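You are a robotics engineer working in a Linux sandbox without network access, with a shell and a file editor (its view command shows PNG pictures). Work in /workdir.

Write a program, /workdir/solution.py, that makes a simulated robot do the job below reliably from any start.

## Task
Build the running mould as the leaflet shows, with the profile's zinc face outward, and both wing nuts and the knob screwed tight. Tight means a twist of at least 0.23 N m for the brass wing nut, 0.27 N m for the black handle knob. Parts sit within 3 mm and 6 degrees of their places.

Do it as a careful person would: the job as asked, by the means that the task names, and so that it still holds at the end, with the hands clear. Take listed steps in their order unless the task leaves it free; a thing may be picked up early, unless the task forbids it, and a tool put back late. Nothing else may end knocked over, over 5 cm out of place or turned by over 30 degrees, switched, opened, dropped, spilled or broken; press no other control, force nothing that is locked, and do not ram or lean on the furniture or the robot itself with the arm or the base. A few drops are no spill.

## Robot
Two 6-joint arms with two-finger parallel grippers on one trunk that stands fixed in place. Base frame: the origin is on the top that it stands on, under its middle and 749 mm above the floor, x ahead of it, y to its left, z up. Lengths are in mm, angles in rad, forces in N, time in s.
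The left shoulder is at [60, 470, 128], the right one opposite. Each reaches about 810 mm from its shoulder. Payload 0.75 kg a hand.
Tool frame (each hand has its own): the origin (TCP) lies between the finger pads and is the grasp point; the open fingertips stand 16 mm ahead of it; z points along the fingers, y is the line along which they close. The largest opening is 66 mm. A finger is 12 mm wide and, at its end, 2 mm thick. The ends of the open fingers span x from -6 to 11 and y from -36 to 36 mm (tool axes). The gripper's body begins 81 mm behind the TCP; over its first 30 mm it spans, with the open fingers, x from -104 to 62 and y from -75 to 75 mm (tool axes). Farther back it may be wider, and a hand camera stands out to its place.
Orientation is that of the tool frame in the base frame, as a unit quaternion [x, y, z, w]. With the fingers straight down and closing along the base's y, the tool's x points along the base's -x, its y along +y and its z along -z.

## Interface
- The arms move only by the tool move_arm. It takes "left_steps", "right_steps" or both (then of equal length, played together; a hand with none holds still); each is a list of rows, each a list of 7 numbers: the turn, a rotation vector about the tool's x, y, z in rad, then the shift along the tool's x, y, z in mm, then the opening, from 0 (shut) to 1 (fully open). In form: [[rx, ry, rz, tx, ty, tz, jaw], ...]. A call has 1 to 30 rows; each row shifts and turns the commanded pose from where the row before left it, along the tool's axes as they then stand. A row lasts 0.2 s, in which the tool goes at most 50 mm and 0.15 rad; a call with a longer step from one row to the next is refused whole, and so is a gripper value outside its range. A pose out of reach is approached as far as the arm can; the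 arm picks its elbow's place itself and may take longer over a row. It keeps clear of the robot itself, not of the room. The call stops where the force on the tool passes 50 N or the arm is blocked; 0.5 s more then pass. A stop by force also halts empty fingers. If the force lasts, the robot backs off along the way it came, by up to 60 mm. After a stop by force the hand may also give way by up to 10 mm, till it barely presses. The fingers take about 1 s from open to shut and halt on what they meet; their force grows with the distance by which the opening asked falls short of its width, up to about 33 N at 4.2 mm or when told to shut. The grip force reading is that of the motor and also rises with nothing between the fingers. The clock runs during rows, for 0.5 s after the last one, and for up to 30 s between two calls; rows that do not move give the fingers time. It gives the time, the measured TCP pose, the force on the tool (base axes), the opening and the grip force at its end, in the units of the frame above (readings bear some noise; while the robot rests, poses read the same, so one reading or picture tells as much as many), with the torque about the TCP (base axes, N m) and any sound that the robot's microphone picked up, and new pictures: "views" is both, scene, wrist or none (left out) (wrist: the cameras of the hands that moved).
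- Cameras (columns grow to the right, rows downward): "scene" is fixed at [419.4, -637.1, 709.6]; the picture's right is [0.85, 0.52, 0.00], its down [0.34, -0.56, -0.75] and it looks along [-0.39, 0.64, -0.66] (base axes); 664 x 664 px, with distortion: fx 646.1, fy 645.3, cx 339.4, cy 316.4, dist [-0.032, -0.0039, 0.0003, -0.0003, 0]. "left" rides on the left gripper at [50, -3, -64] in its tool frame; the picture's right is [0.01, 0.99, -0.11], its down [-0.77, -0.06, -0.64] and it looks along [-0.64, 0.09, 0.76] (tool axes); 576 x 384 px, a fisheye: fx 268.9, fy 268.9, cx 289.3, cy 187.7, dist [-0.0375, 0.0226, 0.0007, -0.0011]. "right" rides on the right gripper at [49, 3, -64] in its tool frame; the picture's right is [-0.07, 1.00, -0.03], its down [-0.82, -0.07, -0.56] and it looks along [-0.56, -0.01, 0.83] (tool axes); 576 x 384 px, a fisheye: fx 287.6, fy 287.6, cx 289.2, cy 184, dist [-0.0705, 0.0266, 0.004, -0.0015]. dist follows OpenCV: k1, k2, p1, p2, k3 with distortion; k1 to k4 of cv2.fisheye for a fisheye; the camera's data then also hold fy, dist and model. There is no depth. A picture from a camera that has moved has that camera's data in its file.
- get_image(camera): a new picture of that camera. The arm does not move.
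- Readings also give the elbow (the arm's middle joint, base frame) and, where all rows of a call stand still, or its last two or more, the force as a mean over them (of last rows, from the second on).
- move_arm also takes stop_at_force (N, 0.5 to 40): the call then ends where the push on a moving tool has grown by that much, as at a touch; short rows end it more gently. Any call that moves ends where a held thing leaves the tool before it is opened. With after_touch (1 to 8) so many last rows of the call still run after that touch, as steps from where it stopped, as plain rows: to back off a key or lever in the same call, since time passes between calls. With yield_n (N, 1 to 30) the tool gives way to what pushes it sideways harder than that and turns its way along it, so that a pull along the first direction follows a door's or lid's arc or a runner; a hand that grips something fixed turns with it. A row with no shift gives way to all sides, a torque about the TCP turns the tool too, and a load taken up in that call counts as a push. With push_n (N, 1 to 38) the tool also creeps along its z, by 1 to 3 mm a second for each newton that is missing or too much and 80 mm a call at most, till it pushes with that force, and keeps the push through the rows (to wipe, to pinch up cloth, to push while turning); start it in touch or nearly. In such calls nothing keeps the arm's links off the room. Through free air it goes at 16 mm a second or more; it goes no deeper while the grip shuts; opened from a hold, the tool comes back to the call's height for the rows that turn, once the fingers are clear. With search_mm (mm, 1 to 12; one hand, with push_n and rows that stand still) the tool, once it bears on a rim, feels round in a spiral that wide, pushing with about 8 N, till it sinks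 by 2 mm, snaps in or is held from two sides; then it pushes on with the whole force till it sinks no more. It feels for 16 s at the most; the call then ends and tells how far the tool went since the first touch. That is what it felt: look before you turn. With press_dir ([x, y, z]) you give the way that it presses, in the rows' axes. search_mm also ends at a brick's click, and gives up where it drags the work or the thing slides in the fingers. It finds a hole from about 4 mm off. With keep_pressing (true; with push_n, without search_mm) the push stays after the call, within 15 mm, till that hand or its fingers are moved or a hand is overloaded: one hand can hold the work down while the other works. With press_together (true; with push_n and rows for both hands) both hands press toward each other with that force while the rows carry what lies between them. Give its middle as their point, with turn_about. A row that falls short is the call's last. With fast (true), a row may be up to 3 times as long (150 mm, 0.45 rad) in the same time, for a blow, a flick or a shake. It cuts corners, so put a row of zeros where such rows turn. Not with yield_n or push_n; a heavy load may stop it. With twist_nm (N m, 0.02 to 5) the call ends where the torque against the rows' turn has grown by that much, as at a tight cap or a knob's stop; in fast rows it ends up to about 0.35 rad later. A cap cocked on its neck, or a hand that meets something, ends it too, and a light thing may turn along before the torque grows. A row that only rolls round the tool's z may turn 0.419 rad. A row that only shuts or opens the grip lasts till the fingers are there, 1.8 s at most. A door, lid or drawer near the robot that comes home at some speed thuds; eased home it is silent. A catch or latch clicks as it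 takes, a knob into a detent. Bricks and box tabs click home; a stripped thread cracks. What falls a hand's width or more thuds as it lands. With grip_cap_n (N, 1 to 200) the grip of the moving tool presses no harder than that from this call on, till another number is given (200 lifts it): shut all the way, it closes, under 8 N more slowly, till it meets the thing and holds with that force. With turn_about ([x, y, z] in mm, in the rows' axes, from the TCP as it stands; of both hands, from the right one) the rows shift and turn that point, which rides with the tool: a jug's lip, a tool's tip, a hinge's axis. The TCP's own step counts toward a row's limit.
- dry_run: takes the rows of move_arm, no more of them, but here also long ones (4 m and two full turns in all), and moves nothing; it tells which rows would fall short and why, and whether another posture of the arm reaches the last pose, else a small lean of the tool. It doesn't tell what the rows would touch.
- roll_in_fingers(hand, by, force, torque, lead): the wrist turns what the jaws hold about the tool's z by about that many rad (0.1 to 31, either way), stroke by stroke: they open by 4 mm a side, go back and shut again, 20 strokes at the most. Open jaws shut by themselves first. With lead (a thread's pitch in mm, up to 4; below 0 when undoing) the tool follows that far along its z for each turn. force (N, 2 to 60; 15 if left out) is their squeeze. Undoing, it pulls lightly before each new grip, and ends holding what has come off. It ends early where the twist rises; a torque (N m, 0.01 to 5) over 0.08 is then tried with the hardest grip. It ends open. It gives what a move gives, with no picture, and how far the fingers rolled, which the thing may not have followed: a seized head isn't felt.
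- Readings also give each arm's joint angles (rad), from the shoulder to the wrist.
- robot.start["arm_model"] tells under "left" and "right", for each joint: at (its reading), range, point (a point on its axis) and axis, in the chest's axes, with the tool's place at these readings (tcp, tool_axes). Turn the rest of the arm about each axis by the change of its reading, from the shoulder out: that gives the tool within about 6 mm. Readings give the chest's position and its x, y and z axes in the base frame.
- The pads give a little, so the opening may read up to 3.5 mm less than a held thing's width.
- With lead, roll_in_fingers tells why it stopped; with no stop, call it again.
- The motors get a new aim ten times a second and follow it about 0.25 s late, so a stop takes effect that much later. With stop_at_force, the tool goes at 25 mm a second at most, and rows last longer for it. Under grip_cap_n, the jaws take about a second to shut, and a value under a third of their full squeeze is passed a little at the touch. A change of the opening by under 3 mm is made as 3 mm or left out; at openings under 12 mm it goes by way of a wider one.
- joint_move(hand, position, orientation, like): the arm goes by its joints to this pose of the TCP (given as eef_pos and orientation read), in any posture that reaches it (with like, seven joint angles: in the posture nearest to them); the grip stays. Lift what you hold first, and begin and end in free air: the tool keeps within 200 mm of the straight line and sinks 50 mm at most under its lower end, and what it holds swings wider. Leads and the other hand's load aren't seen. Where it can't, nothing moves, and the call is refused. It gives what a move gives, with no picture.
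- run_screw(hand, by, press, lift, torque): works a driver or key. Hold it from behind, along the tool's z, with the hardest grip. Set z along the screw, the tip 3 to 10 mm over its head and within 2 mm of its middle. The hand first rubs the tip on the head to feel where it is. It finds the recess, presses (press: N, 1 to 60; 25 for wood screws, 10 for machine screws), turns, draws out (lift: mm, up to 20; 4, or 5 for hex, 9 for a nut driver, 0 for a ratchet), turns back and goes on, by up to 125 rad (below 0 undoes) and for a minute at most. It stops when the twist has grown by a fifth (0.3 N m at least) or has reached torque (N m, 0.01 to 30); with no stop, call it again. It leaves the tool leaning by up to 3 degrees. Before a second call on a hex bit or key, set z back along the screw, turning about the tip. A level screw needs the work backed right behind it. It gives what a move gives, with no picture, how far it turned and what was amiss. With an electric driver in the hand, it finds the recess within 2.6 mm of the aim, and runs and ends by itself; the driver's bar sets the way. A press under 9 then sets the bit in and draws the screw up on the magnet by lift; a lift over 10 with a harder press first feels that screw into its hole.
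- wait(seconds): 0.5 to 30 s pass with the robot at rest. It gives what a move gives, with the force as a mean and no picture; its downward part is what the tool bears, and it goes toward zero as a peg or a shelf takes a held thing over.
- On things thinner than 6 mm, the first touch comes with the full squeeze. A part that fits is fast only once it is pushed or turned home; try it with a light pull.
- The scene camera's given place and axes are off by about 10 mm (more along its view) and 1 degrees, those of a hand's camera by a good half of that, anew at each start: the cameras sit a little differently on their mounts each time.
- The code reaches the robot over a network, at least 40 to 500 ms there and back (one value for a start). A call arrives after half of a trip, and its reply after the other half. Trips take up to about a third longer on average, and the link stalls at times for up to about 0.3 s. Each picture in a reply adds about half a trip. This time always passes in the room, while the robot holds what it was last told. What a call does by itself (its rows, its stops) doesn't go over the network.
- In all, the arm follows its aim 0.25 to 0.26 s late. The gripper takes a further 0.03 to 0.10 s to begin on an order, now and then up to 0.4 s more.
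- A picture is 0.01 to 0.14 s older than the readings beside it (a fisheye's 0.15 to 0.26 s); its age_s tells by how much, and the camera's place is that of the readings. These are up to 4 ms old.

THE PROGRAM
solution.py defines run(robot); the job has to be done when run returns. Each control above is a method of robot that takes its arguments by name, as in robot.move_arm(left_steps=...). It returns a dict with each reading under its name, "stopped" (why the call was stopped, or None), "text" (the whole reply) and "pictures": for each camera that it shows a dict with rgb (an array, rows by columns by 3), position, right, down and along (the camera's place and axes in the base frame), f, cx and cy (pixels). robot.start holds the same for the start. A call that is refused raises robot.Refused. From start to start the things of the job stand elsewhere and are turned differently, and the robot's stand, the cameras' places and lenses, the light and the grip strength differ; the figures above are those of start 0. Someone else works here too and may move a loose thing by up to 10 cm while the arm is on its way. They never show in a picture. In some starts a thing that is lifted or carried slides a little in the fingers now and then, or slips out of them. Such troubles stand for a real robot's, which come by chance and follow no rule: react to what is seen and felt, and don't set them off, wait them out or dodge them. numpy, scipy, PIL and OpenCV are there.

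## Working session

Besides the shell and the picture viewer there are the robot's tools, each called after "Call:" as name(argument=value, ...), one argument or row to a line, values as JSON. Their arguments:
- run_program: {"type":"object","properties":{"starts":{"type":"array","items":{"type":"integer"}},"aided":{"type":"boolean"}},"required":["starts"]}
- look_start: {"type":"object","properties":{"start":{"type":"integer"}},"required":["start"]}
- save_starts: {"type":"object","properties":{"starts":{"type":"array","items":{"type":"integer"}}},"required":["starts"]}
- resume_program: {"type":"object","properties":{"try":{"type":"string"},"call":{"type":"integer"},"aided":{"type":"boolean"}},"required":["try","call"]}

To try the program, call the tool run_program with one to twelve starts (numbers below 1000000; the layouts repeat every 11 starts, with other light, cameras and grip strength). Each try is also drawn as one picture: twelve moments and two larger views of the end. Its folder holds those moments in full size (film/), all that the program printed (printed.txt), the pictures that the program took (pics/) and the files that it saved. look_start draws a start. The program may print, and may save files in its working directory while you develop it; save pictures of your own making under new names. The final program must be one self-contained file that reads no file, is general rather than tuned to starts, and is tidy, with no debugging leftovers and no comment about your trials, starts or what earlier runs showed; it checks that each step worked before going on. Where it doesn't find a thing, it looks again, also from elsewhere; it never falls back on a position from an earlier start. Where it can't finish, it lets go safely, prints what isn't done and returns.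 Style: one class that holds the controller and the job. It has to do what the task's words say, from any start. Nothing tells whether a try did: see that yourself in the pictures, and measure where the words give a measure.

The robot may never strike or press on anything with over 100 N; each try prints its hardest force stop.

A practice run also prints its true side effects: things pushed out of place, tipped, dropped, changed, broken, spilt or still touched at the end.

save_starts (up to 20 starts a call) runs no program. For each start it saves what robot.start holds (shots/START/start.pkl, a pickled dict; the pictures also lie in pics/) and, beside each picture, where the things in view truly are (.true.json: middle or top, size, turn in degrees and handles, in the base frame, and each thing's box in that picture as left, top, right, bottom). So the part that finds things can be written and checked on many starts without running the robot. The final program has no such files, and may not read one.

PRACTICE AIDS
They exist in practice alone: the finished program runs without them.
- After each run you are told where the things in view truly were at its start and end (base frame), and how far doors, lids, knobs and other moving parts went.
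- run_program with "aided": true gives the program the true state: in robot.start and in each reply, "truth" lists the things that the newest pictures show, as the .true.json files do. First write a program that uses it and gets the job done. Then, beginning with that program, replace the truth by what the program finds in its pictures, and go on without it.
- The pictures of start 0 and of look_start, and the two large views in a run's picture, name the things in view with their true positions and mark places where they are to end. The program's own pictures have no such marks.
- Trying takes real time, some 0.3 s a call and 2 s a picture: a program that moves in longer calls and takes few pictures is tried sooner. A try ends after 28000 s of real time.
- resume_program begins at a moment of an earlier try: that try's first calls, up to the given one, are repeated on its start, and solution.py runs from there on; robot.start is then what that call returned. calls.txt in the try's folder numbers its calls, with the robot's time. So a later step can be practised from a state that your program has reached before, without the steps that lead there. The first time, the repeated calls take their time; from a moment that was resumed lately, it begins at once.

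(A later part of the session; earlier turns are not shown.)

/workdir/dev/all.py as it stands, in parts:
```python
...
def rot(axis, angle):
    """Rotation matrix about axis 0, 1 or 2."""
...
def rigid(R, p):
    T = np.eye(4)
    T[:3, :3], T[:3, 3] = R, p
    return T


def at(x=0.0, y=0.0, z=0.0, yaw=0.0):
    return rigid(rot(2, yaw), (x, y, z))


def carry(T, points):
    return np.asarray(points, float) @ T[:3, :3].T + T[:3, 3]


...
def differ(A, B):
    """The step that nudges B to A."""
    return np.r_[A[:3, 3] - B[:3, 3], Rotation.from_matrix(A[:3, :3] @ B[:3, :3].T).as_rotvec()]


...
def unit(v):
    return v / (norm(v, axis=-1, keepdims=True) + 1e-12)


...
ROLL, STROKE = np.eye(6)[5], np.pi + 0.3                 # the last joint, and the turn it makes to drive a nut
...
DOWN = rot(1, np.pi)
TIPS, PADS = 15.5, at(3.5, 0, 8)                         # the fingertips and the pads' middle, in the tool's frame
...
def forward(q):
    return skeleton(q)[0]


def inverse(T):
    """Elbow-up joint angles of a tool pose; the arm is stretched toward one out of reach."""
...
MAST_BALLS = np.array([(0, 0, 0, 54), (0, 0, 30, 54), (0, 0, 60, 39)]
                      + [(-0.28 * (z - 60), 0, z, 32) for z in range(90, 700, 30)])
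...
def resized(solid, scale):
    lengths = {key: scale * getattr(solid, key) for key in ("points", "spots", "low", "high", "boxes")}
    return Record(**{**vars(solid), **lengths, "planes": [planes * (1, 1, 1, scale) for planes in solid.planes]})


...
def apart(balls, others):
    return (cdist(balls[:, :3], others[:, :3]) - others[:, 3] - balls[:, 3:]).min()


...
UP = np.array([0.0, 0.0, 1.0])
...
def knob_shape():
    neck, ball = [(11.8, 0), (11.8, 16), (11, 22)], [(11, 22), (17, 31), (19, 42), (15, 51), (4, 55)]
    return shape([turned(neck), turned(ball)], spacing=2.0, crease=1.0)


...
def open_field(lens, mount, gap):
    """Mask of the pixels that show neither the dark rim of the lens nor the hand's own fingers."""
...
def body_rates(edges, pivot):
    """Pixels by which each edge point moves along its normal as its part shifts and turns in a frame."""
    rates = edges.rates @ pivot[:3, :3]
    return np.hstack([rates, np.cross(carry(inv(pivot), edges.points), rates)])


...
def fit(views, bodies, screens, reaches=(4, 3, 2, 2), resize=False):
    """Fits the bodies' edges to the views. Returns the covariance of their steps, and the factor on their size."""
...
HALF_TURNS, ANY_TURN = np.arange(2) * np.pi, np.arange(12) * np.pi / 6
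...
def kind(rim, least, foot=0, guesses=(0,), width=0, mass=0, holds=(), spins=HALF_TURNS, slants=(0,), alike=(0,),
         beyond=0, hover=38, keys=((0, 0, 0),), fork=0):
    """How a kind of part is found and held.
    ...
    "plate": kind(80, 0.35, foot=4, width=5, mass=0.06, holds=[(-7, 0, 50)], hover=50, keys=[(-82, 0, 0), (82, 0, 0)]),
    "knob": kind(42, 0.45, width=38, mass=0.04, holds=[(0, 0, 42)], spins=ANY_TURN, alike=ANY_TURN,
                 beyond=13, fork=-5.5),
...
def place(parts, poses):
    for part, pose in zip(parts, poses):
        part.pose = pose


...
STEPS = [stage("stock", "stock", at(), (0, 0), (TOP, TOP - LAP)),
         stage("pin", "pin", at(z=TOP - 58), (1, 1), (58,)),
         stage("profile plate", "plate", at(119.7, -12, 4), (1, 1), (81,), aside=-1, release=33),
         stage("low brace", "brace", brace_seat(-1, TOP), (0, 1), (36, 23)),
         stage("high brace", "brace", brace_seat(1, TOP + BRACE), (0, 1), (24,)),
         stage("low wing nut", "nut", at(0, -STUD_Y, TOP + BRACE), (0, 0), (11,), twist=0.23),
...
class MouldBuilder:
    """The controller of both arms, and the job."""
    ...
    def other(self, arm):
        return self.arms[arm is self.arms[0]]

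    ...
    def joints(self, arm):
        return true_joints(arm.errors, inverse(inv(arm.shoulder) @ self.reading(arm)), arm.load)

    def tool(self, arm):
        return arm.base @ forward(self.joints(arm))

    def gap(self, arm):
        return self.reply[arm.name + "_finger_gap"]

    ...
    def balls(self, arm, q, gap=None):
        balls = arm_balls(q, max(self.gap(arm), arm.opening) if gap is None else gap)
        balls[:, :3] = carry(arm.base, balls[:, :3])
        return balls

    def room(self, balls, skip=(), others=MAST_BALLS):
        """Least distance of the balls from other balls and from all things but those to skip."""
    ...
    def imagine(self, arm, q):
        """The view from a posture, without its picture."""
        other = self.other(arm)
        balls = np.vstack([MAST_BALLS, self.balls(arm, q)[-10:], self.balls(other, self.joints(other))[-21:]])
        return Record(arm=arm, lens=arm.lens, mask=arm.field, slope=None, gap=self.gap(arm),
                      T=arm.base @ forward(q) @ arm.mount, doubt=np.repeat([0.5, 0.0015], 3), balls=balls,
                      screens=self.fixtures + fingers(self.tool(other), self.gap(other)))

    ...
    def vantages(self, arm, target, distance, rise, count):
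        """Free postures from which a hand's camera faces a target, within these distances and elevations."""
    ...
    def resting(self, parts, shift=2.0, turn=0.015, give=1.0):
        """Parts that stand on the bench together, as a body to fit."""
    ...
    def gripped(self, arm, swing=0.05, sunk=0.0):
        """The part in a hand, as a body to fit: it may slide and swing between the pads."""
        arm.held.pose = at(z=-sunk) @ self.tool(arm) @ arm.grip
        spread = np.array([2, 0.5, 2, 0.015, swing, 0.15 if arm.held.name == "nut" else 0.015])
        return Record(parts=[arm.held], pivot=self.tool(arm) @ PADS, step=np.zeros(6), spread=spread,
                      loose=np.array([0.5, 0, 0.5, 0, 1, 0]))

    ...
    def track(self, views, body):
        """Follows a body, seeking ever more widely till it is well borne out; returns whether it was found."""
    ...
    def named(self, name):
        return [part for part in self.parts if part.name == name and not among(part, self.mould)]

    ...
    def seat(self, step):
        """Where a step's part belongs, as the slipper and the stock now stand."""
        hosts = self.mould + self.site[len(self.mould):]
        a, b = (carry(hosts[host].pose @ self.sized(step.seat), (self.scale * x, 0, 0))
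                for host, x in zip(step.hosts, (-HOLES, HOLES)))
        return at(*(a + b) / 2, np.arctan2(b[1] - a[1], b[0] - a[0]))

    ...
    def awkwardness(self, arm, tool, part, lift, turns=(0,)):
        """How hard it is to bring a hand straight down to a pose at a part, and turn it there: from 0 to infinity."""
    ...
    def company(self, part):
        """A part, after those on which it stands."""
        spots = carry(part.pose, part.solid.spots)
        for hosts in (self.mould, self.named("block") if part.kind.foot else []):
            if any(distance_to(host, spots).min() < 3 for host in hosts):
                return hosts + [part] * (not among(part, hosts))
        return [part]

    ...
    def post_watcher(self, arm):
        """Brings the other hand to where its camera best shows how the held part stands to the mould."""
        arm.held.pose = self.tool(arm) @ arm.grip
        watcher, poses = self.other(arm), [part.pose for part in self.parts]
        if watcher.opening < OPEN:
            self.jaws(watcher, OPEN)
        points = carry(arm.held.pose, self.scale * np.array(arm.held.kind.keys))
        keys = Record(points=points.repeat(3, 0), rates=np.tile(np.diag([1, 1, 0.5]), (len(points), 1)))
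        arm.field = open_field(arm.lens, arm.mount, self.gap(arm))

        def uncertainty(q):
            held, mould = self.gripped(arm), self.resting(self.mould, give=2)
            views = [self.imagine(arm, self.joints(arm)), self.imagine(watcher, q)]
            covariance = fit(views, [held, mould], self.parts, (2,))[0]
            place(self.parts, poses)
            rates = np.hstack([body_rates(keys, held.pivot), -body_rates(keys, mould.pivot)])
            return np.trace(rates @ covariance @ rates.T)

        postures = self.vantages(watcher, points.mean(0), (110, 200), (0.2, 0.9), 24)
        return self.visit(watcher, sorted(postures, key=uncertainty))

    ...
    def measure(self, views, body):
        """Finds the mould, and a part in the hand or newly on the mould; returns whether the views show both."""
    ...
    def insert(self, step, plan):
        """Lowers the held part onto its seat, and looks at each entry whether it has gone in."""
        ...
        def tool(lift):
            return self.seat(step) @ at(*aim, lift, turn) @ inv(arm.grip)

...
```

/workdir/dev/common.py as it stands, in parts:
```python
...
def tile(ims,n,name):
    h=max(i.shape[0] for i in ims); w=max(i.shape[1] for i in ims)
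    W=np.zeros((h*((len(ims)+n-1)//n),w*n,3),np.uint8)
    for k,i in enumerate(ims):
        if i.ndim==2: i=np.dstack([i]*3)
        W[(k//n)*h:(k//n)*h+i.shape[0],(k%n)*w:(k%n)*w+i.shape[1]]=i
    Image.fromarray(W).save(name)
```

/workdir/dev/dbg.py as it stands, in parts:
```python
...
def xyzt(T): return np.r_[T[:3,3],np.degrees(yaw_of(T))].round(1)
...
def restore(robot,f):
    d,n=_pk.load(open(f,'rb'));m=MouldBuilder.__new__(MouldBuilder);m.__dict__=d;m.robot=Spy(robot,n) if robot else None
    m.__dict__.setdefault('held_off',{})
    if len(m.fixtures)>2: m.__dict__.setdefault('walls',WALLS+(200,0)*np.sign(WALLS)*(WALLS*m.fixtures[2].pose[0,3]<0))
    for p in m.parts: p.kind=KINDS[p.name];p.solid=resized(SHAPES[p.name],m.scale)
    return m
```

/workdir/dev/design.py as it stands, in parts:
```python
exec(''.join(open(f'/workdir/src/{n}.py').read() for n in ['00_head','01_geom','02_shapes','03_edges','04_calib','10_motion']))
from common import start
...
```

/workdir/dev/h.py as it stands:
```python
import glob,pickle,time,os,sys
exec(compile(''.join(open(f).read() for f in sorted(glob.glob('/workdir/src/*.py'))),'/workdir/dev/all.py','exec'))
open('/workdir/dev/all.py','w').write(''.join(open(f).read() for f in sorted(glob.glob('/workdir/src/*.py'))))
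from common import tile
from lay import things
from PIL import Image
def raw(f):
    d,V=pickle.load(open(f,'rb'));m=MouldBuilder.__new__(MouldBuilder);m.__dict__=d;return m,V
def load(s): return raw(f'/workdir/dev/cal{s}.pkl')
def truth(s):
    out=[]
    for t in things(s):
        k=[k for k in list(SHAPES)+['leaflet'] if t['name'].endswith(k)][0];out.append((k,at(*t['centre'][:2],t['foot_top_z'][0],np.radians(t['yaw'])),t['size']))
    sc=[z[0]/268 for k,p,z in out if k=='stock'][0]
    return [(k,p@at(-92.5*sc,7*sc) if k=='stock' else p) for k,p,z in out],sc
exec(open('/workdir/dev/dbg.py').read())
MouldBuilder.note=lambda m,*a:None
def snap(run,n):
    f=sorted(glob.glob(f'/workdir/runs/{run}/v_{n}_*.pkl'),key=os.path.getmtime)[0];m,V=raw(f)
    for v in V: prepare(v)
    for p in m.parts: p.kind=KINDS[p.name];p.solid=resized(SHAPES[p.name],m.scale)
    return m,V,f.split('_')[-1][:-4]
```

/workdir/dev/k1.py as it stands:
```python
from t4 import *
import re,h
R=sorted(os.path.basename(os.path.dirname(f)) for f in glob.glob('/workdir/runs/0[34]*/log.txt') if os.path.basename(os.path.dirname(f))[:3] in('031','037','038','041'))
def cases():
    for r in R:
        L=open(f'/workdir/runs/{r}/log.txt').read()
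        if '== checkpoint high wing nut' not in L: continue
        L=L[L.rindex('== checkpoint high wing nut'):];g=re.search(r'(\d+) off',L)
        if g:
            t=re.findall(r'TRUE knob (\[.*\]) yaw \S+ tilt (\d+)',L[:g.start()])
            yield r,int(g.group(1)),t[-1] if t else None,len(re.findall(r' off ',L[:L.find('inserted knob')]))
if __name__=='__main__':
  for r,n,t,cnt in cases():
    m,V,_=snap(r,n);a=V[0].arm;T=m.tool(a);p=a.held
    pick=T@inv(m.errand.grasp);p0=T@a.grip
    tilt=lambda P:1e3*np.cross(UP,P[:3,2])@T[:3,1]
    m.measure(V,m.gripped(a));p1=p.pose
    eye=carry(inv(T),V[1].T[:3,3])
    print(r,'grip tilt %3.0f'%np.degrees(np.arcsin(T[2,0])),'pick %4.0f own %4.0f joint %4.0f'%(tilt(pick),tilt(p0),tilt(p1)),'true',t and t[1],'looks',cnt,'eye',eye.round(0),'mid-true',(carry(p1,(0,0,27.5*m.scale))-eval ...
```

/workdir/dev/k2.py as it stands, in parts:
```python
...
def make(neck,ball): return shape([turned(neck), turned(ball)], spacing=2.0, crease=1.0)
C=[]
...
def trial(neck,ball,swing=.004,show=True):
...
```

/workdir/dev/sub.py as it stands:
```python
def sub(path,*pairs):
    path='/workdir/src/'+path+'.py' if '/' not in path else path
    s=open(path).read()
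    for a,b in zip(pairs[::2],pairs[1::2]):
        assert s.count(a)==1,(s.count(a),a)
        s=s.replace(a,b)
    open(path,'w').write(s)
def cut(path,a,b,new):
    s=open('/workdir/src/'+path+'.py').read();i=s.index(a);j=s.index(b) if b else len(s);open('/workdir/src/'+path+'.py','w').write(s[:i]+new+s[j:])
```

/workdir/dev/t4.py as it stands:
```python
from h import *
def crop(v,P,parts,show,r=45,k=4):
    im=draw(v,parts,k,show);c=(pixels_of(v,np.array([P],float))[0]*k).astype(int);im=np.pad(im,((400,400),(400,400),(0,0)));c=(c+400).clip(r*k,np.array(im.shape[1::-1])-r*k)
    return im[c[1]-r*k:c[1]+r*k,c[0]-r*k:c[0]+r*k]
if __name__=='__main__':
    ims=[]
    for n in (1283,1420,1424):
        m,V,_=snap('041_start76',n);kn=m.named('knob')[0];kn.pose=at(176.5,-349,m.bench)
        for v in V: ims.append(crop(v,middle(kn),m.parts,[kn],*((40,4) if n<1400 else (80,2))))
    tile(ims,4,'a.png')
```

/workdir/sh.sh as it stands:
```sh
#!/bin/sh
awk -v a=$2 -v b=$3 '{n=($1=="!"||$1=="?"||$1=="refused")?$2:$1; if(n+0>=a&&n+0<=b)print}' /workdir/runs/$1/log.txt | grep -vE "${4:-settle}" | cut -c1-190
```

```bash
cd /workdir/dev && cat > k3.py <<'E'
from k2 import *
C.sort(key=lambda c:c[1].tool(c[3])[2,0])
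def joint(neck,ball,swing=.05):
    S=make(neck,ball);out=[]
    for r,m,V,a,poses in C:
        place(m.parts,poses);p=a.held;p.solid=resized(S,m.scale);T=m.tool(a);g=a.grip
        a.grip=rigid(inv(m.errand.grasp)[:3,:3],0*UP);a.grip[:3,3]=carry(g,(0,0,42*m.scale))-a.grip[:3,2]*42*m.scale
        p0=T@a.grip
        m.track(V[:1],m.gripped(a,.4*swing));a.grip=inv(T)@p.pose;own=1e3*differ(p.pose,p0)[3:]@T[:3,1]
        m.measure(V,m.gripped(a,swing));a.grip=g
        out.append((own,1e3*differ(p.pose,p0)[3:]@T[:3,1]))
    o=np.array(out);print('own  ',o[:,0].round().astype(int));print('joint',o[:,1].round().astype(int))
if __name__=='__main__':
  print([c[0][-2:] for c in C])
  for neck,ball in (([(11.8, 0), (11.8, 16), (11, 22)], [(11, 22), (17, 31), (19, 42), (15, 51), (4, 55)]),
    ([(11.7, 0), (11.7, 16), (11, 22)], [(11, 22), (17, 31), (19.3, 42.3), (15.2, 51.3), (4, 55.2)]),
    ([(11.7, 0), (11.7, 16), (11, 22)], [(11, 22.3), (17, 31.3), (19.4, 42.5), (15.4, 51.5), (4, 55.4)])):
    trial(neck,ball);joint(neck,ball)
E
time python3 k3.py
```

```text
['73', '61', '70', '37', '57', '35', '66', '45', '46', '33', '43', '34', '48', '62', '71', '69', '65', '59', '58', '44', '39', '47', '40', '36', '51', '41', '38', '52', '60', '56', '54', '50', '55', '53', '75', '64', '42', '63', '67', '74', '72']
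ball 0 -30:0.06(25) -20:-0.05(208) -10:0.07(408) 0:0.01(96) 10:0.16(60) 20:0.34(279) 30:-0.04(205) 40:0.02(247) 50:0.08(135) 60:0.15(22)
ball 1 -30:-0.04(340) -20:0.05(21) -10:0.22(298) 0:0.28(16) 10:-0.84(11) 20:0.25(256) 30:-0.10(16) 40:-0.33(28) 50:-0.26(44) 60:0.07(70) 70:0.12(349) 80:-0.20(79)
neck 0 -20:0.00(173) -10:-0.03(291) 0:0.06(155)
neck 1 -70:0.19(178) -60:0.10(140) -50:0.23(153) -40:0.26(119) -30:0.10(88) -20:-0.07(62) -10:-0.19(63) 0:-0.13(692) 10:-0.10(201)
own   [-12 -25  16   9   9  16   6   4   7   2   9  10 -19  -2  -8   2 -18 -18  -6   6 -12  -8   0 -10   3  13 -23  -8 -21   9  -6   0  -1   6  -4  -5  -3  -4   2  -1  -1]
joint [-12 -24  18   6   4  15   8 -13   5   7   0   3 -21  -1  16  -1 -15 -11  -7   6 -14 -14  -2 -13   4   9 -27 -13 -21  10  58  -1  37  20  39  -3  18   1  57  23  24]
ball 0 -30:-0.03(22) -20:-0.02(210) -10:-0.05(433) 0:-0.09(145) 10:0.04(89) 20:0.10(335) 30:-0.20(201) 40:-0.10(249) 50:0.01(135) 60:0.10(24)
ball 1 -30:-0.14(344) -20:-0.06(21) -10:0.15(296) 0:0.29(19) 10:-0.46(16) 20:0.11(256) 30:-0.24(15) 40:-0.30(28) 50:-0.32(44) 60:0.08(69) 70:0.13(347) 80:-0.13(82)
neck 0 -20:0.01(175) -10:-0.03(288) 0:0.14(146)
neck 1 -70:0.01(179) -60:-0.05(143) -50:0.12(153) -40:0.17(115) -30:-0.00(89) -20:-0.08(62) -10:-0.20(62) 0:-0.07(690) 10:-0.06(201)
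own   [ -5 -18  22  13  13  19  13   9  14   7  12  14   8   3  -4   6 -14 -13  -3  10  -7  -5   7  -4   7 -36 -19  -2 -16   9   0   1   1   9  -1  -2   1   0   3   4   0]
joint [ -4 -18  -7   8   1  19  12  -3  10  12 -18   3   9   3   0   3 -12 -11  -8   9 -10  -8   5 -11   8  -4 -21  -8 -13  12  70   2  31  21  34 -10  -1  -5   1  27   6]
ball 0 -30:0.02(22) -20:0.01(204) -10:-0.06(441) 0:-0.14(149) 10:-0.01(87) 20:0.02(308) 30:-0.30(204) 40:-0.20(252) 50:-0.08(135) 60:0.05(24)
ball 1 -30:-0.10(344) -20:0.06(23) -10:0.15(293) 0:0.33(17) 10:-0.52(12) 20:0.03(256) 30:-0.29(16) 40:-0.30(30) 50:-0.32(44) 60:0.09(67) 70:0.11(347) 80:-0.10(81)
neck 0 -20:-0.03(170) -10:-0.08(289) 0:0.11(149)
neck 1 -70:-0.18(175) -60:-0.23(152) -50:-0.03(153) -40:0.01(112) -30:-0.11(88) -20:-0.11(64) -10:-0.28(62) 0:-0.10(691) 10:-0.03(207)
own   [ -9 -21  21  11  12  18  11   8  13   6   6  12   7   0  -4   4 -17 -15  -5   9  -9  -5   7  -3   6  17 -17  -1 -15   9   0   0   0   9   3  -3   1  -1   4   5   0]
joint [ -9 -21 -10   5 -11  18  10  -2   9  10 -22   2   8   1  -3   0 -15 -14 -11   8 -12  -8   4 -10   7  -6 -21  -8 -13   9  83   4   8  21  23 -17 -12 -16  -8  24   0]
real	2m24.795s
user	2m23.674s
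sys	0m0.354s
```

```bash
cd /workdir && python3 - <<'E'
import sys;sys.path.insert(0,'dev')
from sub import *
sub('02_shapes',"""    neck, ball = [(11.8, 0), (11.8, 16), (11, 22)], [(11, 22), (17, 31), (19, 42), (15, 51), (4, 55)]
""","""    neck, ball = [(11.7, 0), (11.7, 16), (11, 22.2)], [(11, 22.2), (16.9, 31.2), (19.4, 42.4), (15.2, 51.3), (4, 55.3)]
""")
sub('05_job','"knob": kind(42, 0.45,','"knob": kind(42.4, 0.45,')
E
cd dev && cat > k4.py <<'E'
from k1 import *
for r,n,t,cnt in cases():
    if r[-2:] not in ('75','67','63','74','55','56','69','51'): continue
    m,V,_=snap(r,n);a=V[0].arm;T=m.tool(a);w=m.other(a);a.held.pose=T@a.grip;poses=[p.pose for p in m.parts]
    points = carry(a.held.pose, m.scale * np.array(a.held.kind.keys))
    keys = Record(points=points.repeat(3, 0), rates=np.tile(np.diag([1, 1, 0.5]), (len(points), 1)))
    a.field = open_field(a.lens, a.mount, m.gap(a))
    def unc(q,k):
        held, mould = m.gripped(a), m.resting(m.mould, give=2)
        views = [m.imagine(a, m.joints(a)), m.imagine(w, q)][k:]
        cov = fit(views, [held, mould], m.parts, (2,))[0];place(m.parts, poses)
        rates = np.hstack([body_rates(keys, held.pivot), -body_rates(keys, mould.pivot)])
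        return np.trace(rates @ cov @ rates.T)**.5
    Q=m.vantages(w, points.mean(0), (110, 200), (0.2, 0.9), 24)
    def az(q):
        e=(w.base@forward(q)@w.mount)[:3,3]-points[0];y=e@T[:3,1];x=e@np.cross(T[:3,1],UP);return '%d/%d/%d'%(np.degrees(np.arctan2(abs(y),abs(x))),np.degrees(np.arcsin(e[2]/norm(e))),norm(e))
    print(r,'all',sorted(int(az(q).split('/')[0]) for q in Q))
    for k in(0,1):
        U=sorted((unc(q,k),az(q)) for q in Q);print('   ',k,' '.join('%s:%.2f'%(s,u) for u,s in U[:5]))
E
python3 k4.py
```

```text
Traceback (most recent call last):
  File "/workdir/dev/k4.py", line 14, in <module>
    Q=m.vantages(w, points.mean(0), (110, 200), (0.2, 0.9), 24)
  File "/workdir/dev/all.py", line 1020, in vantages
    if q is not None and q[2] > 0.6 and abs(q[3]) < 1.7 and self.clearance(arm, q) > MARGIN + 8:
                                                            ~~~~~~~~~~~~~~^^^^^^^^
  File "/workdir/dev/all.py", line 875, in clearance
    within = np.hstack([balls[:, :3] - (*self.walls[0], self.bench), self.walls[1] - balls[:, :2]]) - balls[:, 3:]
                                         ^^^^^^^^^^
AttributeError: 'MouldBuilder' object has no attribute 'walls'. Did you mean: 'balls'?
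```

```bash
cd /workdir/dev && sed -i "s/m.__dict__=d;return m,V/m.__dict__=d;d.setdefault('walls',WALLS);return m,V/" h.py && python3 k4.py
```

```text
037_start51 all [3, 5, 7, 8, 11, 12, 12, 15, 15, 19, 23, 31, 32, 32, 36, 39, 45, 45, 51, 53, 57, 59, 68, 73]
    0 57/12/207:0.31 15/18/190:0.32 59/19/196:0.33 68/20/219:0.33 11/22/232:0.33
    1 32/24/169:0.85 73/27/204:0.91 45/35/207:0.92 45/27/204:0.93 68/20/219:0.93
038_start55 all [2, 7, 18, 20, 20, 21, 21, 24, 29, 30, 30, 33, 33, 36, 37, 39, 41, 46, 47, 51, 67, 70, 83, 88]
    0 41/49/152:0.46 67/35/158:0.51 88/44/190:0.53 70/27/161:0.56 47/48/198:0.57
    1 41/49/152:0.55 67/35/158:0.64 2/43/170:0.69 70/27/161:0.72 20/35/179:0.76
038_start56 all [0, 3, 6, 7, 8, 9, 10, 12, 14, 16, 19, 20, 22, 22, 29, 31, 33, 36, 37, 52, 67, 72, 72, 82]
    0 16/16/164:0.30 31/30/166:0.31 8/22/176:0.31 12/26/172:0.31 19/21/173:0.31
    1 22/46/188:0.76 31/30/166:0.76 67/29/189:0.83 72/24/188:0.84 6/35/182:0.86
038_start63 all [1, 4, 9, 12, 18, 20, 25, 27, 28, 30, 36, 37, 38, 53, 53, 54, 57, 61, 72, 80, 82, 83, 84, 85]
    0 54/44/201:0.57 53/31/187:0.60 80/29/211:0.60 72/27/199:0.60 61/31/204:0.60
    1 54/44/201:0.84 53/31/187:0.84 80/29/211:0.87 61/31/204:0.89 85/17/214:0.89
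041_start67 all [1, 5, 8, 16, 16, 17, 19, 20, 22, 24, 24, 24, 25, 26, 27, 31, 35, 38, 42, 43, 67, 76, 80, 84]
    0 80/31/167:0.55 31/35/161:0.59 84/31/193:0.59 22/49/205:0.62 67/29/197:0.63
    1 31/35/161:0.71 16/33/159:0.74 80/31/167:0.75 67/29/197:0.85 84/31/193:0.85
041_start69 all [3, 4, 8, 9, 10, 10, 11, 12, 13, 14, 14, 17, 20, 21, 23, 26, 27, 31, 33, 34, 37, 38, 41, 47]
    0 47/24/205:0.32 41/17/212:0.33 11/12/245:0.33 31/12/201:0.33 37/17/224:0.33
    1 14/41/178:0.77 21/44/198:0.85 26/43/195:0.88 34/37/196:0.93 14/37/198:0.96
041_start74 all [2, 6, 19, 19, 22, 22, 25, 26, 27, 31, 31, 33, 33, 33, 35, 36, 41, 42, 46, 52, 56, 71, 78, 84]
    0 78/27/156:0.57 33/51/194:0.59 31/49/193:0.60 26/51/201:0.61 36/27/143:0.62
    1 36/27/143:0.71 31/29/153:0.74 2/38/159:0.75 78/27/156:0.78 33/51/194:0.80
041_start75 all [0, 2, 4, 9, 9, 15, 15, 18, 22, 29, 47, 50, 53, 62, 64, 68, 69, 71, 75, 77, 78, 79, 79, 89]
    0 64/43/156:0.48 69/34/154:0.51 47/38/166:0.56 89/21/169:0.59 79/36/198:0.59
    1 64/43/156:0.64 69/34/154:0.66 47/38/166:0.75 0/42/180:0.78 89/21/169:0.79
```

```bash
cd /workdir && python3 - <<'E'
import sys;sys.path.insert(0,'dev')
from sub import *
sub('13_hand','''        """Brings the other hand to where its camera best shows how the held part stands to the mould."""
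''','''        """Brings the other hand to where its camera best shows how the held part stands to the mould.

        The knob is watched from across its swing, for its round outline tells little of that from elsewhere."""
''',"""            return np.trace(rates @ covariance @ rates.T)
""","""            along = unit((views[1].T - held.pivot)[:2, 3]) @ unit(held.pivot[:2, 0]) * (arm.held.name == "knob")
            return np.trace(rates @ covariance @ rates.T) * (1 + 4 * along**2)
""")
E
cd dev && cat > k5.py <<'E'
from h import *
m=restore(None,'/workdir/runs/041_start75/ck_1547.pkl');MouldBuilder.meets_base=lambda *a:False
kn=m.named('knob')[0];st=STEPS[7];print(xyzt(m.seat(st)),xyzt(kn.pose),[p.name for p in m.company(kn)])
stud=m.seat(st);stroke=np.linspace(0,STROKE+.3,7);height=TIPS+m.scale*42-13
for arm in m.arms:
    for yaw in ANY_TURN:
        tool=stud@rigid(rot(2,yaw)@DOWN,(0,0,height));q=inverse(inv(arm.base)@at(z=5)@tool)
        B=[m.balls(arm,q+t*ROLL,50)[:-4] for t in stroke]
        print(arm.name,q,'%.2f'%m.awkwardness(arm,tool,kn,40,stroke),np.array([apart(b,MAST_BALLS) for b in B]).round(0),'%.0f'%m.room(np.vstack(B),[kn],MAST_BALLS-(0,0,0,99)))
E
python3 k5.py; grep -h "site" ../runs/04[1]*/log.txt ../runs/038*/log.txt; grep -h screwing ../runs/041*/log.txt | awk '{print $4}' | tr '\n' ' '
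```

```text
[  58.6 -105.1  106.4 -131.7] [  58.3 -105.3  112.3  108.7] ['knob']
left [-1.57  1.    0.2  -0.    1.95  0.73] inf [25. 44.  0.  2. 46. 25. 39.] 19
left [-1.57  1.    0.2  -0.    1.95  0.2 ] inf [39. 26. 40. -4.  9. 41. 26.] 18
left [-1.57  1.    0.2  -0.    1.95 -0.32] inf [42. 35. 27. 31. -7. 16. 36.] 18
left [-1.57  1.    0.2  -0.    1.95 -0.84] inf [31. 46. 31. 30. 23. -8. 24.] 18
left [-1.57  1.    0.2  -0.    1.95 -1.37] inf [42. 31. 49. 28. 33. 15. -7.] 19
left [-1.57  1.    0.2  -0.    1.95 -1.89] inf [38. 39. 32. 45. 26. 38.  8.] 19
left [-1.57  1.    0.2  -0.    1.95 -2.41] inf [25. 40. 36. 34. 42. 25. 43.] 19
left [-1.57  1.    0.2  -0.    1.95 -2.94] inf [40. 26. 42. 33. 37. 40. 26.] 18
left [-1.57  1.    0.2  -0.    1.95  2.82] inf [18. 35. 27. 45. 32. 41. 36.] 18
left [-1.57  1.    0.2  -0.    1.95  2.3 ] inf [-8. 26. 31. 30. 48. 31. 45.] 18
left [-1.57  1.    0.2  -0.    1.95  1.77] inf [13. -6. 34. 28. 33. 43. 31.] 19
left [-1.57  1.    0.2  -0.    1.95  1.25] inf [39.  6. -3. 43. 26. 38. 40.] 19
right [ 1.57  0.06  1.75  0.    1.34 -2.41] inf [36. 50. 12.  8. 54. 36. 48.] 30
right [ 1.57  0.06  1.75  0.    1.34 -2.93] inf [50. 36. 52.  8. 14. 53. 36.] 30
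right [1.57 0.06 1.75 0.   1.34 2.83] inf [49. 47. 37. 44.  4. 20. 48.] 30
right [1.57 0.06 1.75 0.   1.34 2.3 ] inf [41. 52. 43. 38. 35.  3. 27.] 30
right [1.57 0.06 1.75 0.   1.34 1.78] inf [55. 41. 57. 39. 41. 27.  2.] 30
right [1.57 0.06 1.75 0.   1.34 1.26] inf [46. 51. 41. 57. 37. 45. 20.] 30
right [1.57 0.06 1.75 0.   1.34 0.73] inf [36. 49. 47. 43. 54. 36. 49.] 30
right [1.57 0.06 1.75 0.   1.34 0.21] inf [52. 36. 51. 45. 45. 51. 36.] 30
right [ 1.57  0.06  1.75  0.    1.34 -0.32] inf [22. 47. 37. 54. 43. 48. 48.] 30
right [ 1.57  0.06  1.75  0.    1.34 -0.84] inf [ 2. 29. 43. 38. 57. 41. 51.] 30
right [ 1.57  0.06  1.75  0.    1.34 -1.36] inf [26.  3. 37. 39. 41. 56. 41.] 30
right [ 1.57  0.06  1.75  0.    1.34 -1.89] inf [46. 19.  5. 45. 37. 45. 52.] 30
  212 site [155.0 -120.0 -8.8 90.0]
  263 site [155.0 -75.0 -4.9 -150.0]
  140 site [305.0 -30.0 -1.7 160.0]
  176 site [185.0 -30.0 -2.2 130.0]
  159 site [200.0 15.0 -1.9 -50.0]
  120 site [185.0 30.0 -4.7 -140.0]
  136 site [170.0 -60.0 -5.5 -150.0]
  117 site [185.0 15.0 -5.3 -130.0]
  204 site [170.0 -45.0 -4.2 -140.0]
  340 site [168.4 -45.2 -4.1 -139.7]
  218 site [170.0 15.0 -1.3 -130.0]
  141 site [200.0 45.0 -0.8 -80.0]
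  243 site [230.0 -15.0 -9.0 -150.0]
  211 site [230.0 0.0 -5.3 -150.0]
  126 site [305.0 -30.0 -1.6 160.0]
  175 site [305.0 -15.0 -1.7 180.0]
  174 site [200.0 30.0 -1.9 -120.0]
  114 site [230.0 -15.0 -4.6 -150.0]
  190 site [200.0 45.0 -4.6 -130.0]
  130 site [230.0 -30.0 -5.5 150.0]
  278 site [200.0 -45.0 -3.6 140.0]
  308 site [215.0 0.0 -3.6 -140.0]
  153 site [185.0 30.0 -0.9 -130.0]
  158 site [200.0 45.0 -0.6 -80.0]
1.51 1.55 0.42 0.40 0.39 0.44 1.68 0.61 0.41 0.30 0.29 0.74 0.32 0.34 0.61 0.36 0.36 1.19 0.43 0.28 0.51 0.28 0.29 0.52 0.46 0.49 0.55 0.84 0.34 0.55 1.60 
```

```bash
cd /workdir && grep -n "STROKE" src/*.py | cut -c1-170; grep -n "along" src/13_hand.py; cat dev/sub.py; cat dev/sim.py; cat dev/syn.py
```

```text
src/01_geom.py:99:ROLL, STROKE = np.eye(6)[5], np.pi + 0.3                 # the last joint, and the turn it makes to drive a nut
src/12_plan.py:74:        stud, best, stroke = self.seat(step), Record(cost=99), np.linspace(0, STROKE + 0.3, 7)
src/13_hand.py:337:            if self.roll(arm, start[5] + STROKE, 0.12, twist_nm=0.2):
src/13_hand.py:340:            elif self.tighten(arm, part, min(0.75, start[5] + STROKE + 0.2 - arm.q[5]), np.median(idle), twist):
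src/13_hand.py:383:        for angle in (arm.q[5], start[5] + STROKE):
176:        """Shuts the jaws off a part's middle, so that one finger draws it along the bench."""
184:        """Slides a part along the bench with the fingertips on its back."""
214:            along = unit((views[1].T - held.pivot)[:2, 3]) @ unit(held.pivot[:2, 0]) * (arm.held.name == "knob")
215:            return np.trace(rates @ covariance @ rates.T) * (1 + 4 * along**2)
def sub(path,*pairs):
    path='/workdir/src/'+path+'.py' if '/' not in path else path
    s=open(path).read()
    for a,b in zip(pairs[::2],pairs[1::2]):
        assert s.count(a)==1,(s.count(a),a)
        s=s.replace(a,b)
    open(path,'w').write(s)
def cut(path,a,b,new):
    s=open('/workdir/src/'+path+'.py').read();i=s.index(a);j=s.index(b) if b else len(s);open('/workdir/src/'+path+'.py','w').write(s[:i]+new+s[j:])
"""offline planning test: run build() with teleports from a set_up checkpoint"""
from h import *
import re
def ck(run):
    n=[int(l.split()[0]) for l in open(f'/workdir/runs/{run}/log.txt') if 'checkpoint set_up' in l][0]
    return f'/workdir/runs/{run}/ck_{n}.pkl'
def show(pl,mark=''): return '%s%s:%s%.1f/%d'%(mark,pl.part.name[:3],pl.arm.name[0],pl.cost,round(np.degrees(np.arccos(-pl.grasp[2,2]))))
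def meets(self,arm,q):
    T=forward(q);r=norm(T[:2,3]);u=unit(T[:2,3]);lean=-(T[:2,2]@u)
    radial=abs(T[:2,1]@u)
    if abs(T[1,3])<141+abs(T[1,1])*0 and -215<T[0,3]<110 and T[2,3]<-105 and abs(T[1,1])>.5: return True
    return r<(150+25*radial)-170*max(0,lean)
MouldBuilder.meets_base=meets
def simulate(m,jit=None):
    out=[]
    def take(pl): m.errand=pl;pl.home=pl.part.pose;out.append(show(pl))
    def put(arm,spot): m.errand.part.pose=spot@at(*RANDOM.normal(size=2),0,RANDOM.normal()*.01);out[-1]='*'+out[-1]
    def drag(pl): pl.part.pose=pl.seat;out.append(show(pl,'~'))
    def draw_in(pl): pl.part.pose=pl.part.pose@at(y=pl.grasp[1,3]);out.append(show(pl,'>'))
    m.draw_in=draw_in
    def set_on(st):
        m.fetch(st);m.errand.part.pose=m.errand.seat@at(z=-st.release);return m.errand.part
    def screw(st,p):
        pl=m.plan_screwing(st,p)
        if not pl: raise RuntimeError('noscrew')
        out.append('(%s%.1f)'%(pl.arm.name[0],pl.cost))
    m.take,m.put_down,m.drag,m.set_on,m.screw,m.lock_square=take,put,drag,set_on,screw,screw
    try:
        while len(m.mould)<=len(STEPS):
            m.advance()
            if len(m.mould)==1: out.append(str(xyzt(m.mould[0].pose)[[0,1,3]].round().astype(int)))
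    except RuntimeError as e: out.append('FAIL '+str(e))
    return ' '.join(out)
if __name__=='__main__':
  for run in sys.argv[1:]:
    run=os.path.basename(run)
    m=restore(None,ck(run));m.errand=None;m.site=[]
    for a in m.arms: a.mishaps=[]
    t=time.time();r=simulate(m);s=int(run.split('start')[1]);print(s,s%11,'%.2f'%m.scale,'%.0fs'%(time.time()-t),r,flush=True)
"""synthetic layouts for the planning sim"""
from sim import *
A={'block':(83,200,92,25,27,13),'b1':(41,-322,182,65,20,9),'b2':(100,-236,184,50,18,11),'knob':(162,314,0,50,45,0),
   'n1':(172,68,88,40,45,22),'n2':(226,175,94,25,36,24),'slipper':(70,-133,94,33,22,11),'stock':(-73,202,98,45,33,13)}
B={'block':(222,-140,-82,70,27,14),'b1':(190,340,5,50,15,12),'b2':(133,264,6,50,18,11),'knob':(53,-291,0,50,35,0),
   'n1':(43,-95,-105,35,30,22),'n2':(28,-188,-84,55,30,28),'slipper':(167,155,-94,30,22,11),'stock':(240,-253,-90,60,33,25)}
def make(seed):
    R=np.random.default_rng(seed);s=44+R.integers(11);typ=B if s%11 in(2,4,10) else A
    m=restore(None,ck(f'037_start{s}'));m.errand=None;m.site=[]
    for a in m.arms: a.mishaps=[]
    P={p.name:p for p in m.parts};P['b1'],P['b2']=m.named('brace');P['n1'],P['n2']=m.named('nut')
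    rel={k:inv(P['block'].pose)@P[k].pose for k in('pin','plate')}
    if (rel['plate'][0,3]<0): rel={k:at(yaw=np.pi)@v for k,v in rel.items()}
    while True:
        for p in m.parts: p.pose=AWAY
        for k in('slipper','stock','block','b1','b2','n1','n2','knob'):
            for _ in range(200):
                x,y,a=np.array(typ[k][:3])+R.uniform(-1.75,1.75,3)*typ[k][3:];p=P[k]
                if typ is B and k in('stock','block') and R.random()<.2: a+=180
                p.pose=at(x,y,m.bench,np.radians(a))@(at(-92.5*m.scale,7*m.scale) if k=='stock' else at())
                c=np.hstack([carry(p.pose,p.solid.points[::3]),np.zeros((len(p.solid.points[::3]),1))])
                if m.room(c,[p])>(22 if k[0] in 'nk' else 15) and m.on_bench(c).min()>0 and abs(c[:,1]).max()<(400 if k=='knob' else 385): break
            else: break
            if k=='block':
                for q in rel: P[q].pose=p.pose@rel[q]
        else: return m
def plot(m,W,o,site=True):
    px=lambda p:(o-.5*np.array(p)[...,1::-1]).astype(np.int32)
    def dr(t,c):
        for b in t.solid.boxes: cv2.polylines(W,[cv2.convexHull(px(carry(t.pose,box(*b.T))))],True,c)
    for t in m.parts+m.fixtures[:2]: dr(t,(0,0,0))
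    for t in m.site: dr(t,(0,160,0))
    cv2.circle(W,px([0,0,0]),26,(0,0,255))
if __name__=='__main__':
    for seed in eval(sys.argv[1]):
        m=make(seed);t=time.time();r=simulate(m);print(seed,'%.2f'%m.scale,'%.0fs'%(time.time()-t),r,flush=True)
```

```bash
cd /workdir && ./sh.sh 041_start68 840 1015 'settle|lower' | head -60; ls runs/041_start68/film
```

```text
  845 TRUE nut [336.0, 55.0, 110.0] yaw 98.00 tilt 0
  847 TRUE nut [2.0, -80.0, 7.0] yaw -99.00 tilt 0
  847 follow nut 2 0.62 [-0.4 0.2 0.1 -0.8 -1.0 1.3]
  847 follow slipper 2 1.00 [-0.1 0.5 -0.7 0.0 0.1 -0.2]
  847 off [-0.6 0.2 5.1] [-21.3 -21.1 -36.2]
  847 == checkpoint inserted low wing nut t 1099.10 cpu 110
  854 follow nut 2 0.31 [0.5 0.0 1.1 0.1 -0.1 -3.5]
  854 follow nut 2 0.68 [-0.1 -0.4 0.4 -0.0 0.0 -0.7]
  854 follow nut 2 0.69 [-0.0 -0.0 0.1 0.0 0.0 -0.5]
  854 follow slipper 2 0.92 [0.4 0.1 -0.5 -0.0 0.1 0.0]
  854 rest True 2 [-0.5 0.2 5.1]
  873 follow slipper 4 0.75 [0.3 0.0 0.1 0.0 0.1 0.1]
  873 skew [166.1 0.1 -0.1 -87.9] [166.4 -0.3 0.3]
  873 == checkpoint before screw t 1146.80 cpu 114
  873 screwing left 0.41 [-0.0 111.3 80.6] 30.00
  879 follow slipper 1 1.19 [-1.4 0.4 -0.3 -0.1 0.1 -0.2]
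  883 follow slipper 1 1.21 [-0.4 0.5 -0.6 0.0 0.0 -0.1]
  901 grip 40.00 40.21 33.30
  905 follow slipper 1 0.88 [1.2 -0.9 0.0 0.1 0.1 0.3]
  909 follow slipper 1 0.93 [0.0 -0.1 0.5 0.1 0.1 0.0]
  924 stroke [-1.2 0.6 -1.0] 19.00 0.10 [0.8 -2.7 0.8] [266.1 -135.8 78.4] 1213.50
  928 stroke [-0.9 1.1 -1.0] 18.20 0.17 [-3.1 4.2 -3.4] [266.1 -135.7 78.4] 1227.20
  932 stroke [-0.6 -0.5 -1.6] 18.50 0.12 [2.8 -4.3 0.1] [266.1 -135.7 78.4] 1241.80
  936 stroke [-0.9 0.8 -1.0] 18.50 0.15 [0.0 -1.3 -1.1] [266.0 -135.7 78.3] 1255.60
  940 stroke [-0.3 -0.2 -0.4] 18.70 0.16 [-0.5 -0.6 -1.4] [266.0 -135.7 78.3] 1269.50
  944 stroke [-0.4 0.6 -0.4] 18.70 0.15 [-1.4 0.5 -1.5] [266.0 -135.7 78.3] 1284.50
  948 stroke [-0.5 0.7 -0.3] 18.70 0.15 [-2.4 2.7 -2.3] [266.0 -135.7 78.3] 1297.10
  952 stroke [-0.4 -0.3 -0.1] 19.00 0.13 [-1.9 -0.6 -0.6] [266.0 -135.7 78.3] 1311.40
  956 stroke [0.2 -0.4 -0.5] 19.00 0.16 [6.9 -9.3 0.6] [266.0 -135.6 78.3] 1325.60
  960 stroke [0.3 0.7 -1.1] 18.20 0.10 [1.6 -3.7 0.0] [266.0 -135.6 78.3] 1339.00
   ! 964 move_arm stopped in row 27 (left hand): the torque grew by the amount asked; the commanded pose is now the measured one
  975 tight 15.10 0.15 [0.0 -0.5 3.8 3.6 4.3 4.2 3.8 3.8 4.0 4.5 4.2] [266.0 -135.6 78.3]
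  984 TRUE nut [339.0, 55.0, 105.0] yaw 38.00 tilt 0
  986 follow nut 2 0.87 [0.6 -2.5 0.1 0.1 -0.0 -3.1]
  986 follow nut 2 0.79 [2.4 -3.2 -1.2 0.2 -0.0 7.9]
  986 follow nut 2 0.83 [0.1 -0.1 0.3 0.1 -0.0 -0.0]
  986 follow slipper 2 0.85 [-1.0 1.3 0.4 0.3 0.1 -0.5]
  986 rest True 2 [-0.4 -0.1 0.3]
  1008 follow slipper 4 0.82 [0.3 -0.9 -0.4 0.0 0.1 0.1]
  1008 skew [166.2 1.3 0.5 -87.4] [166.6 2.7 0.1]
  1008 == checkpoint low wing nut t 1430.10 cpu 118
  1008 MISHAP the high wing nut is out of reach
  1008 == checkpoint mishap t 1430.10 cpu 118
  1014 MISHAP the high wing nut is out of reach
  1014 == checkpoint mishap t 1442.60 cpu 119
00_0s.png
01_38s.png
02_87s.png
03_126s.png
04_236s.png
05_332s.png
06_512s.png
07_723s.png
08_892s.png
09_1043s.png
10_1297s.png
11_1492s.png
```

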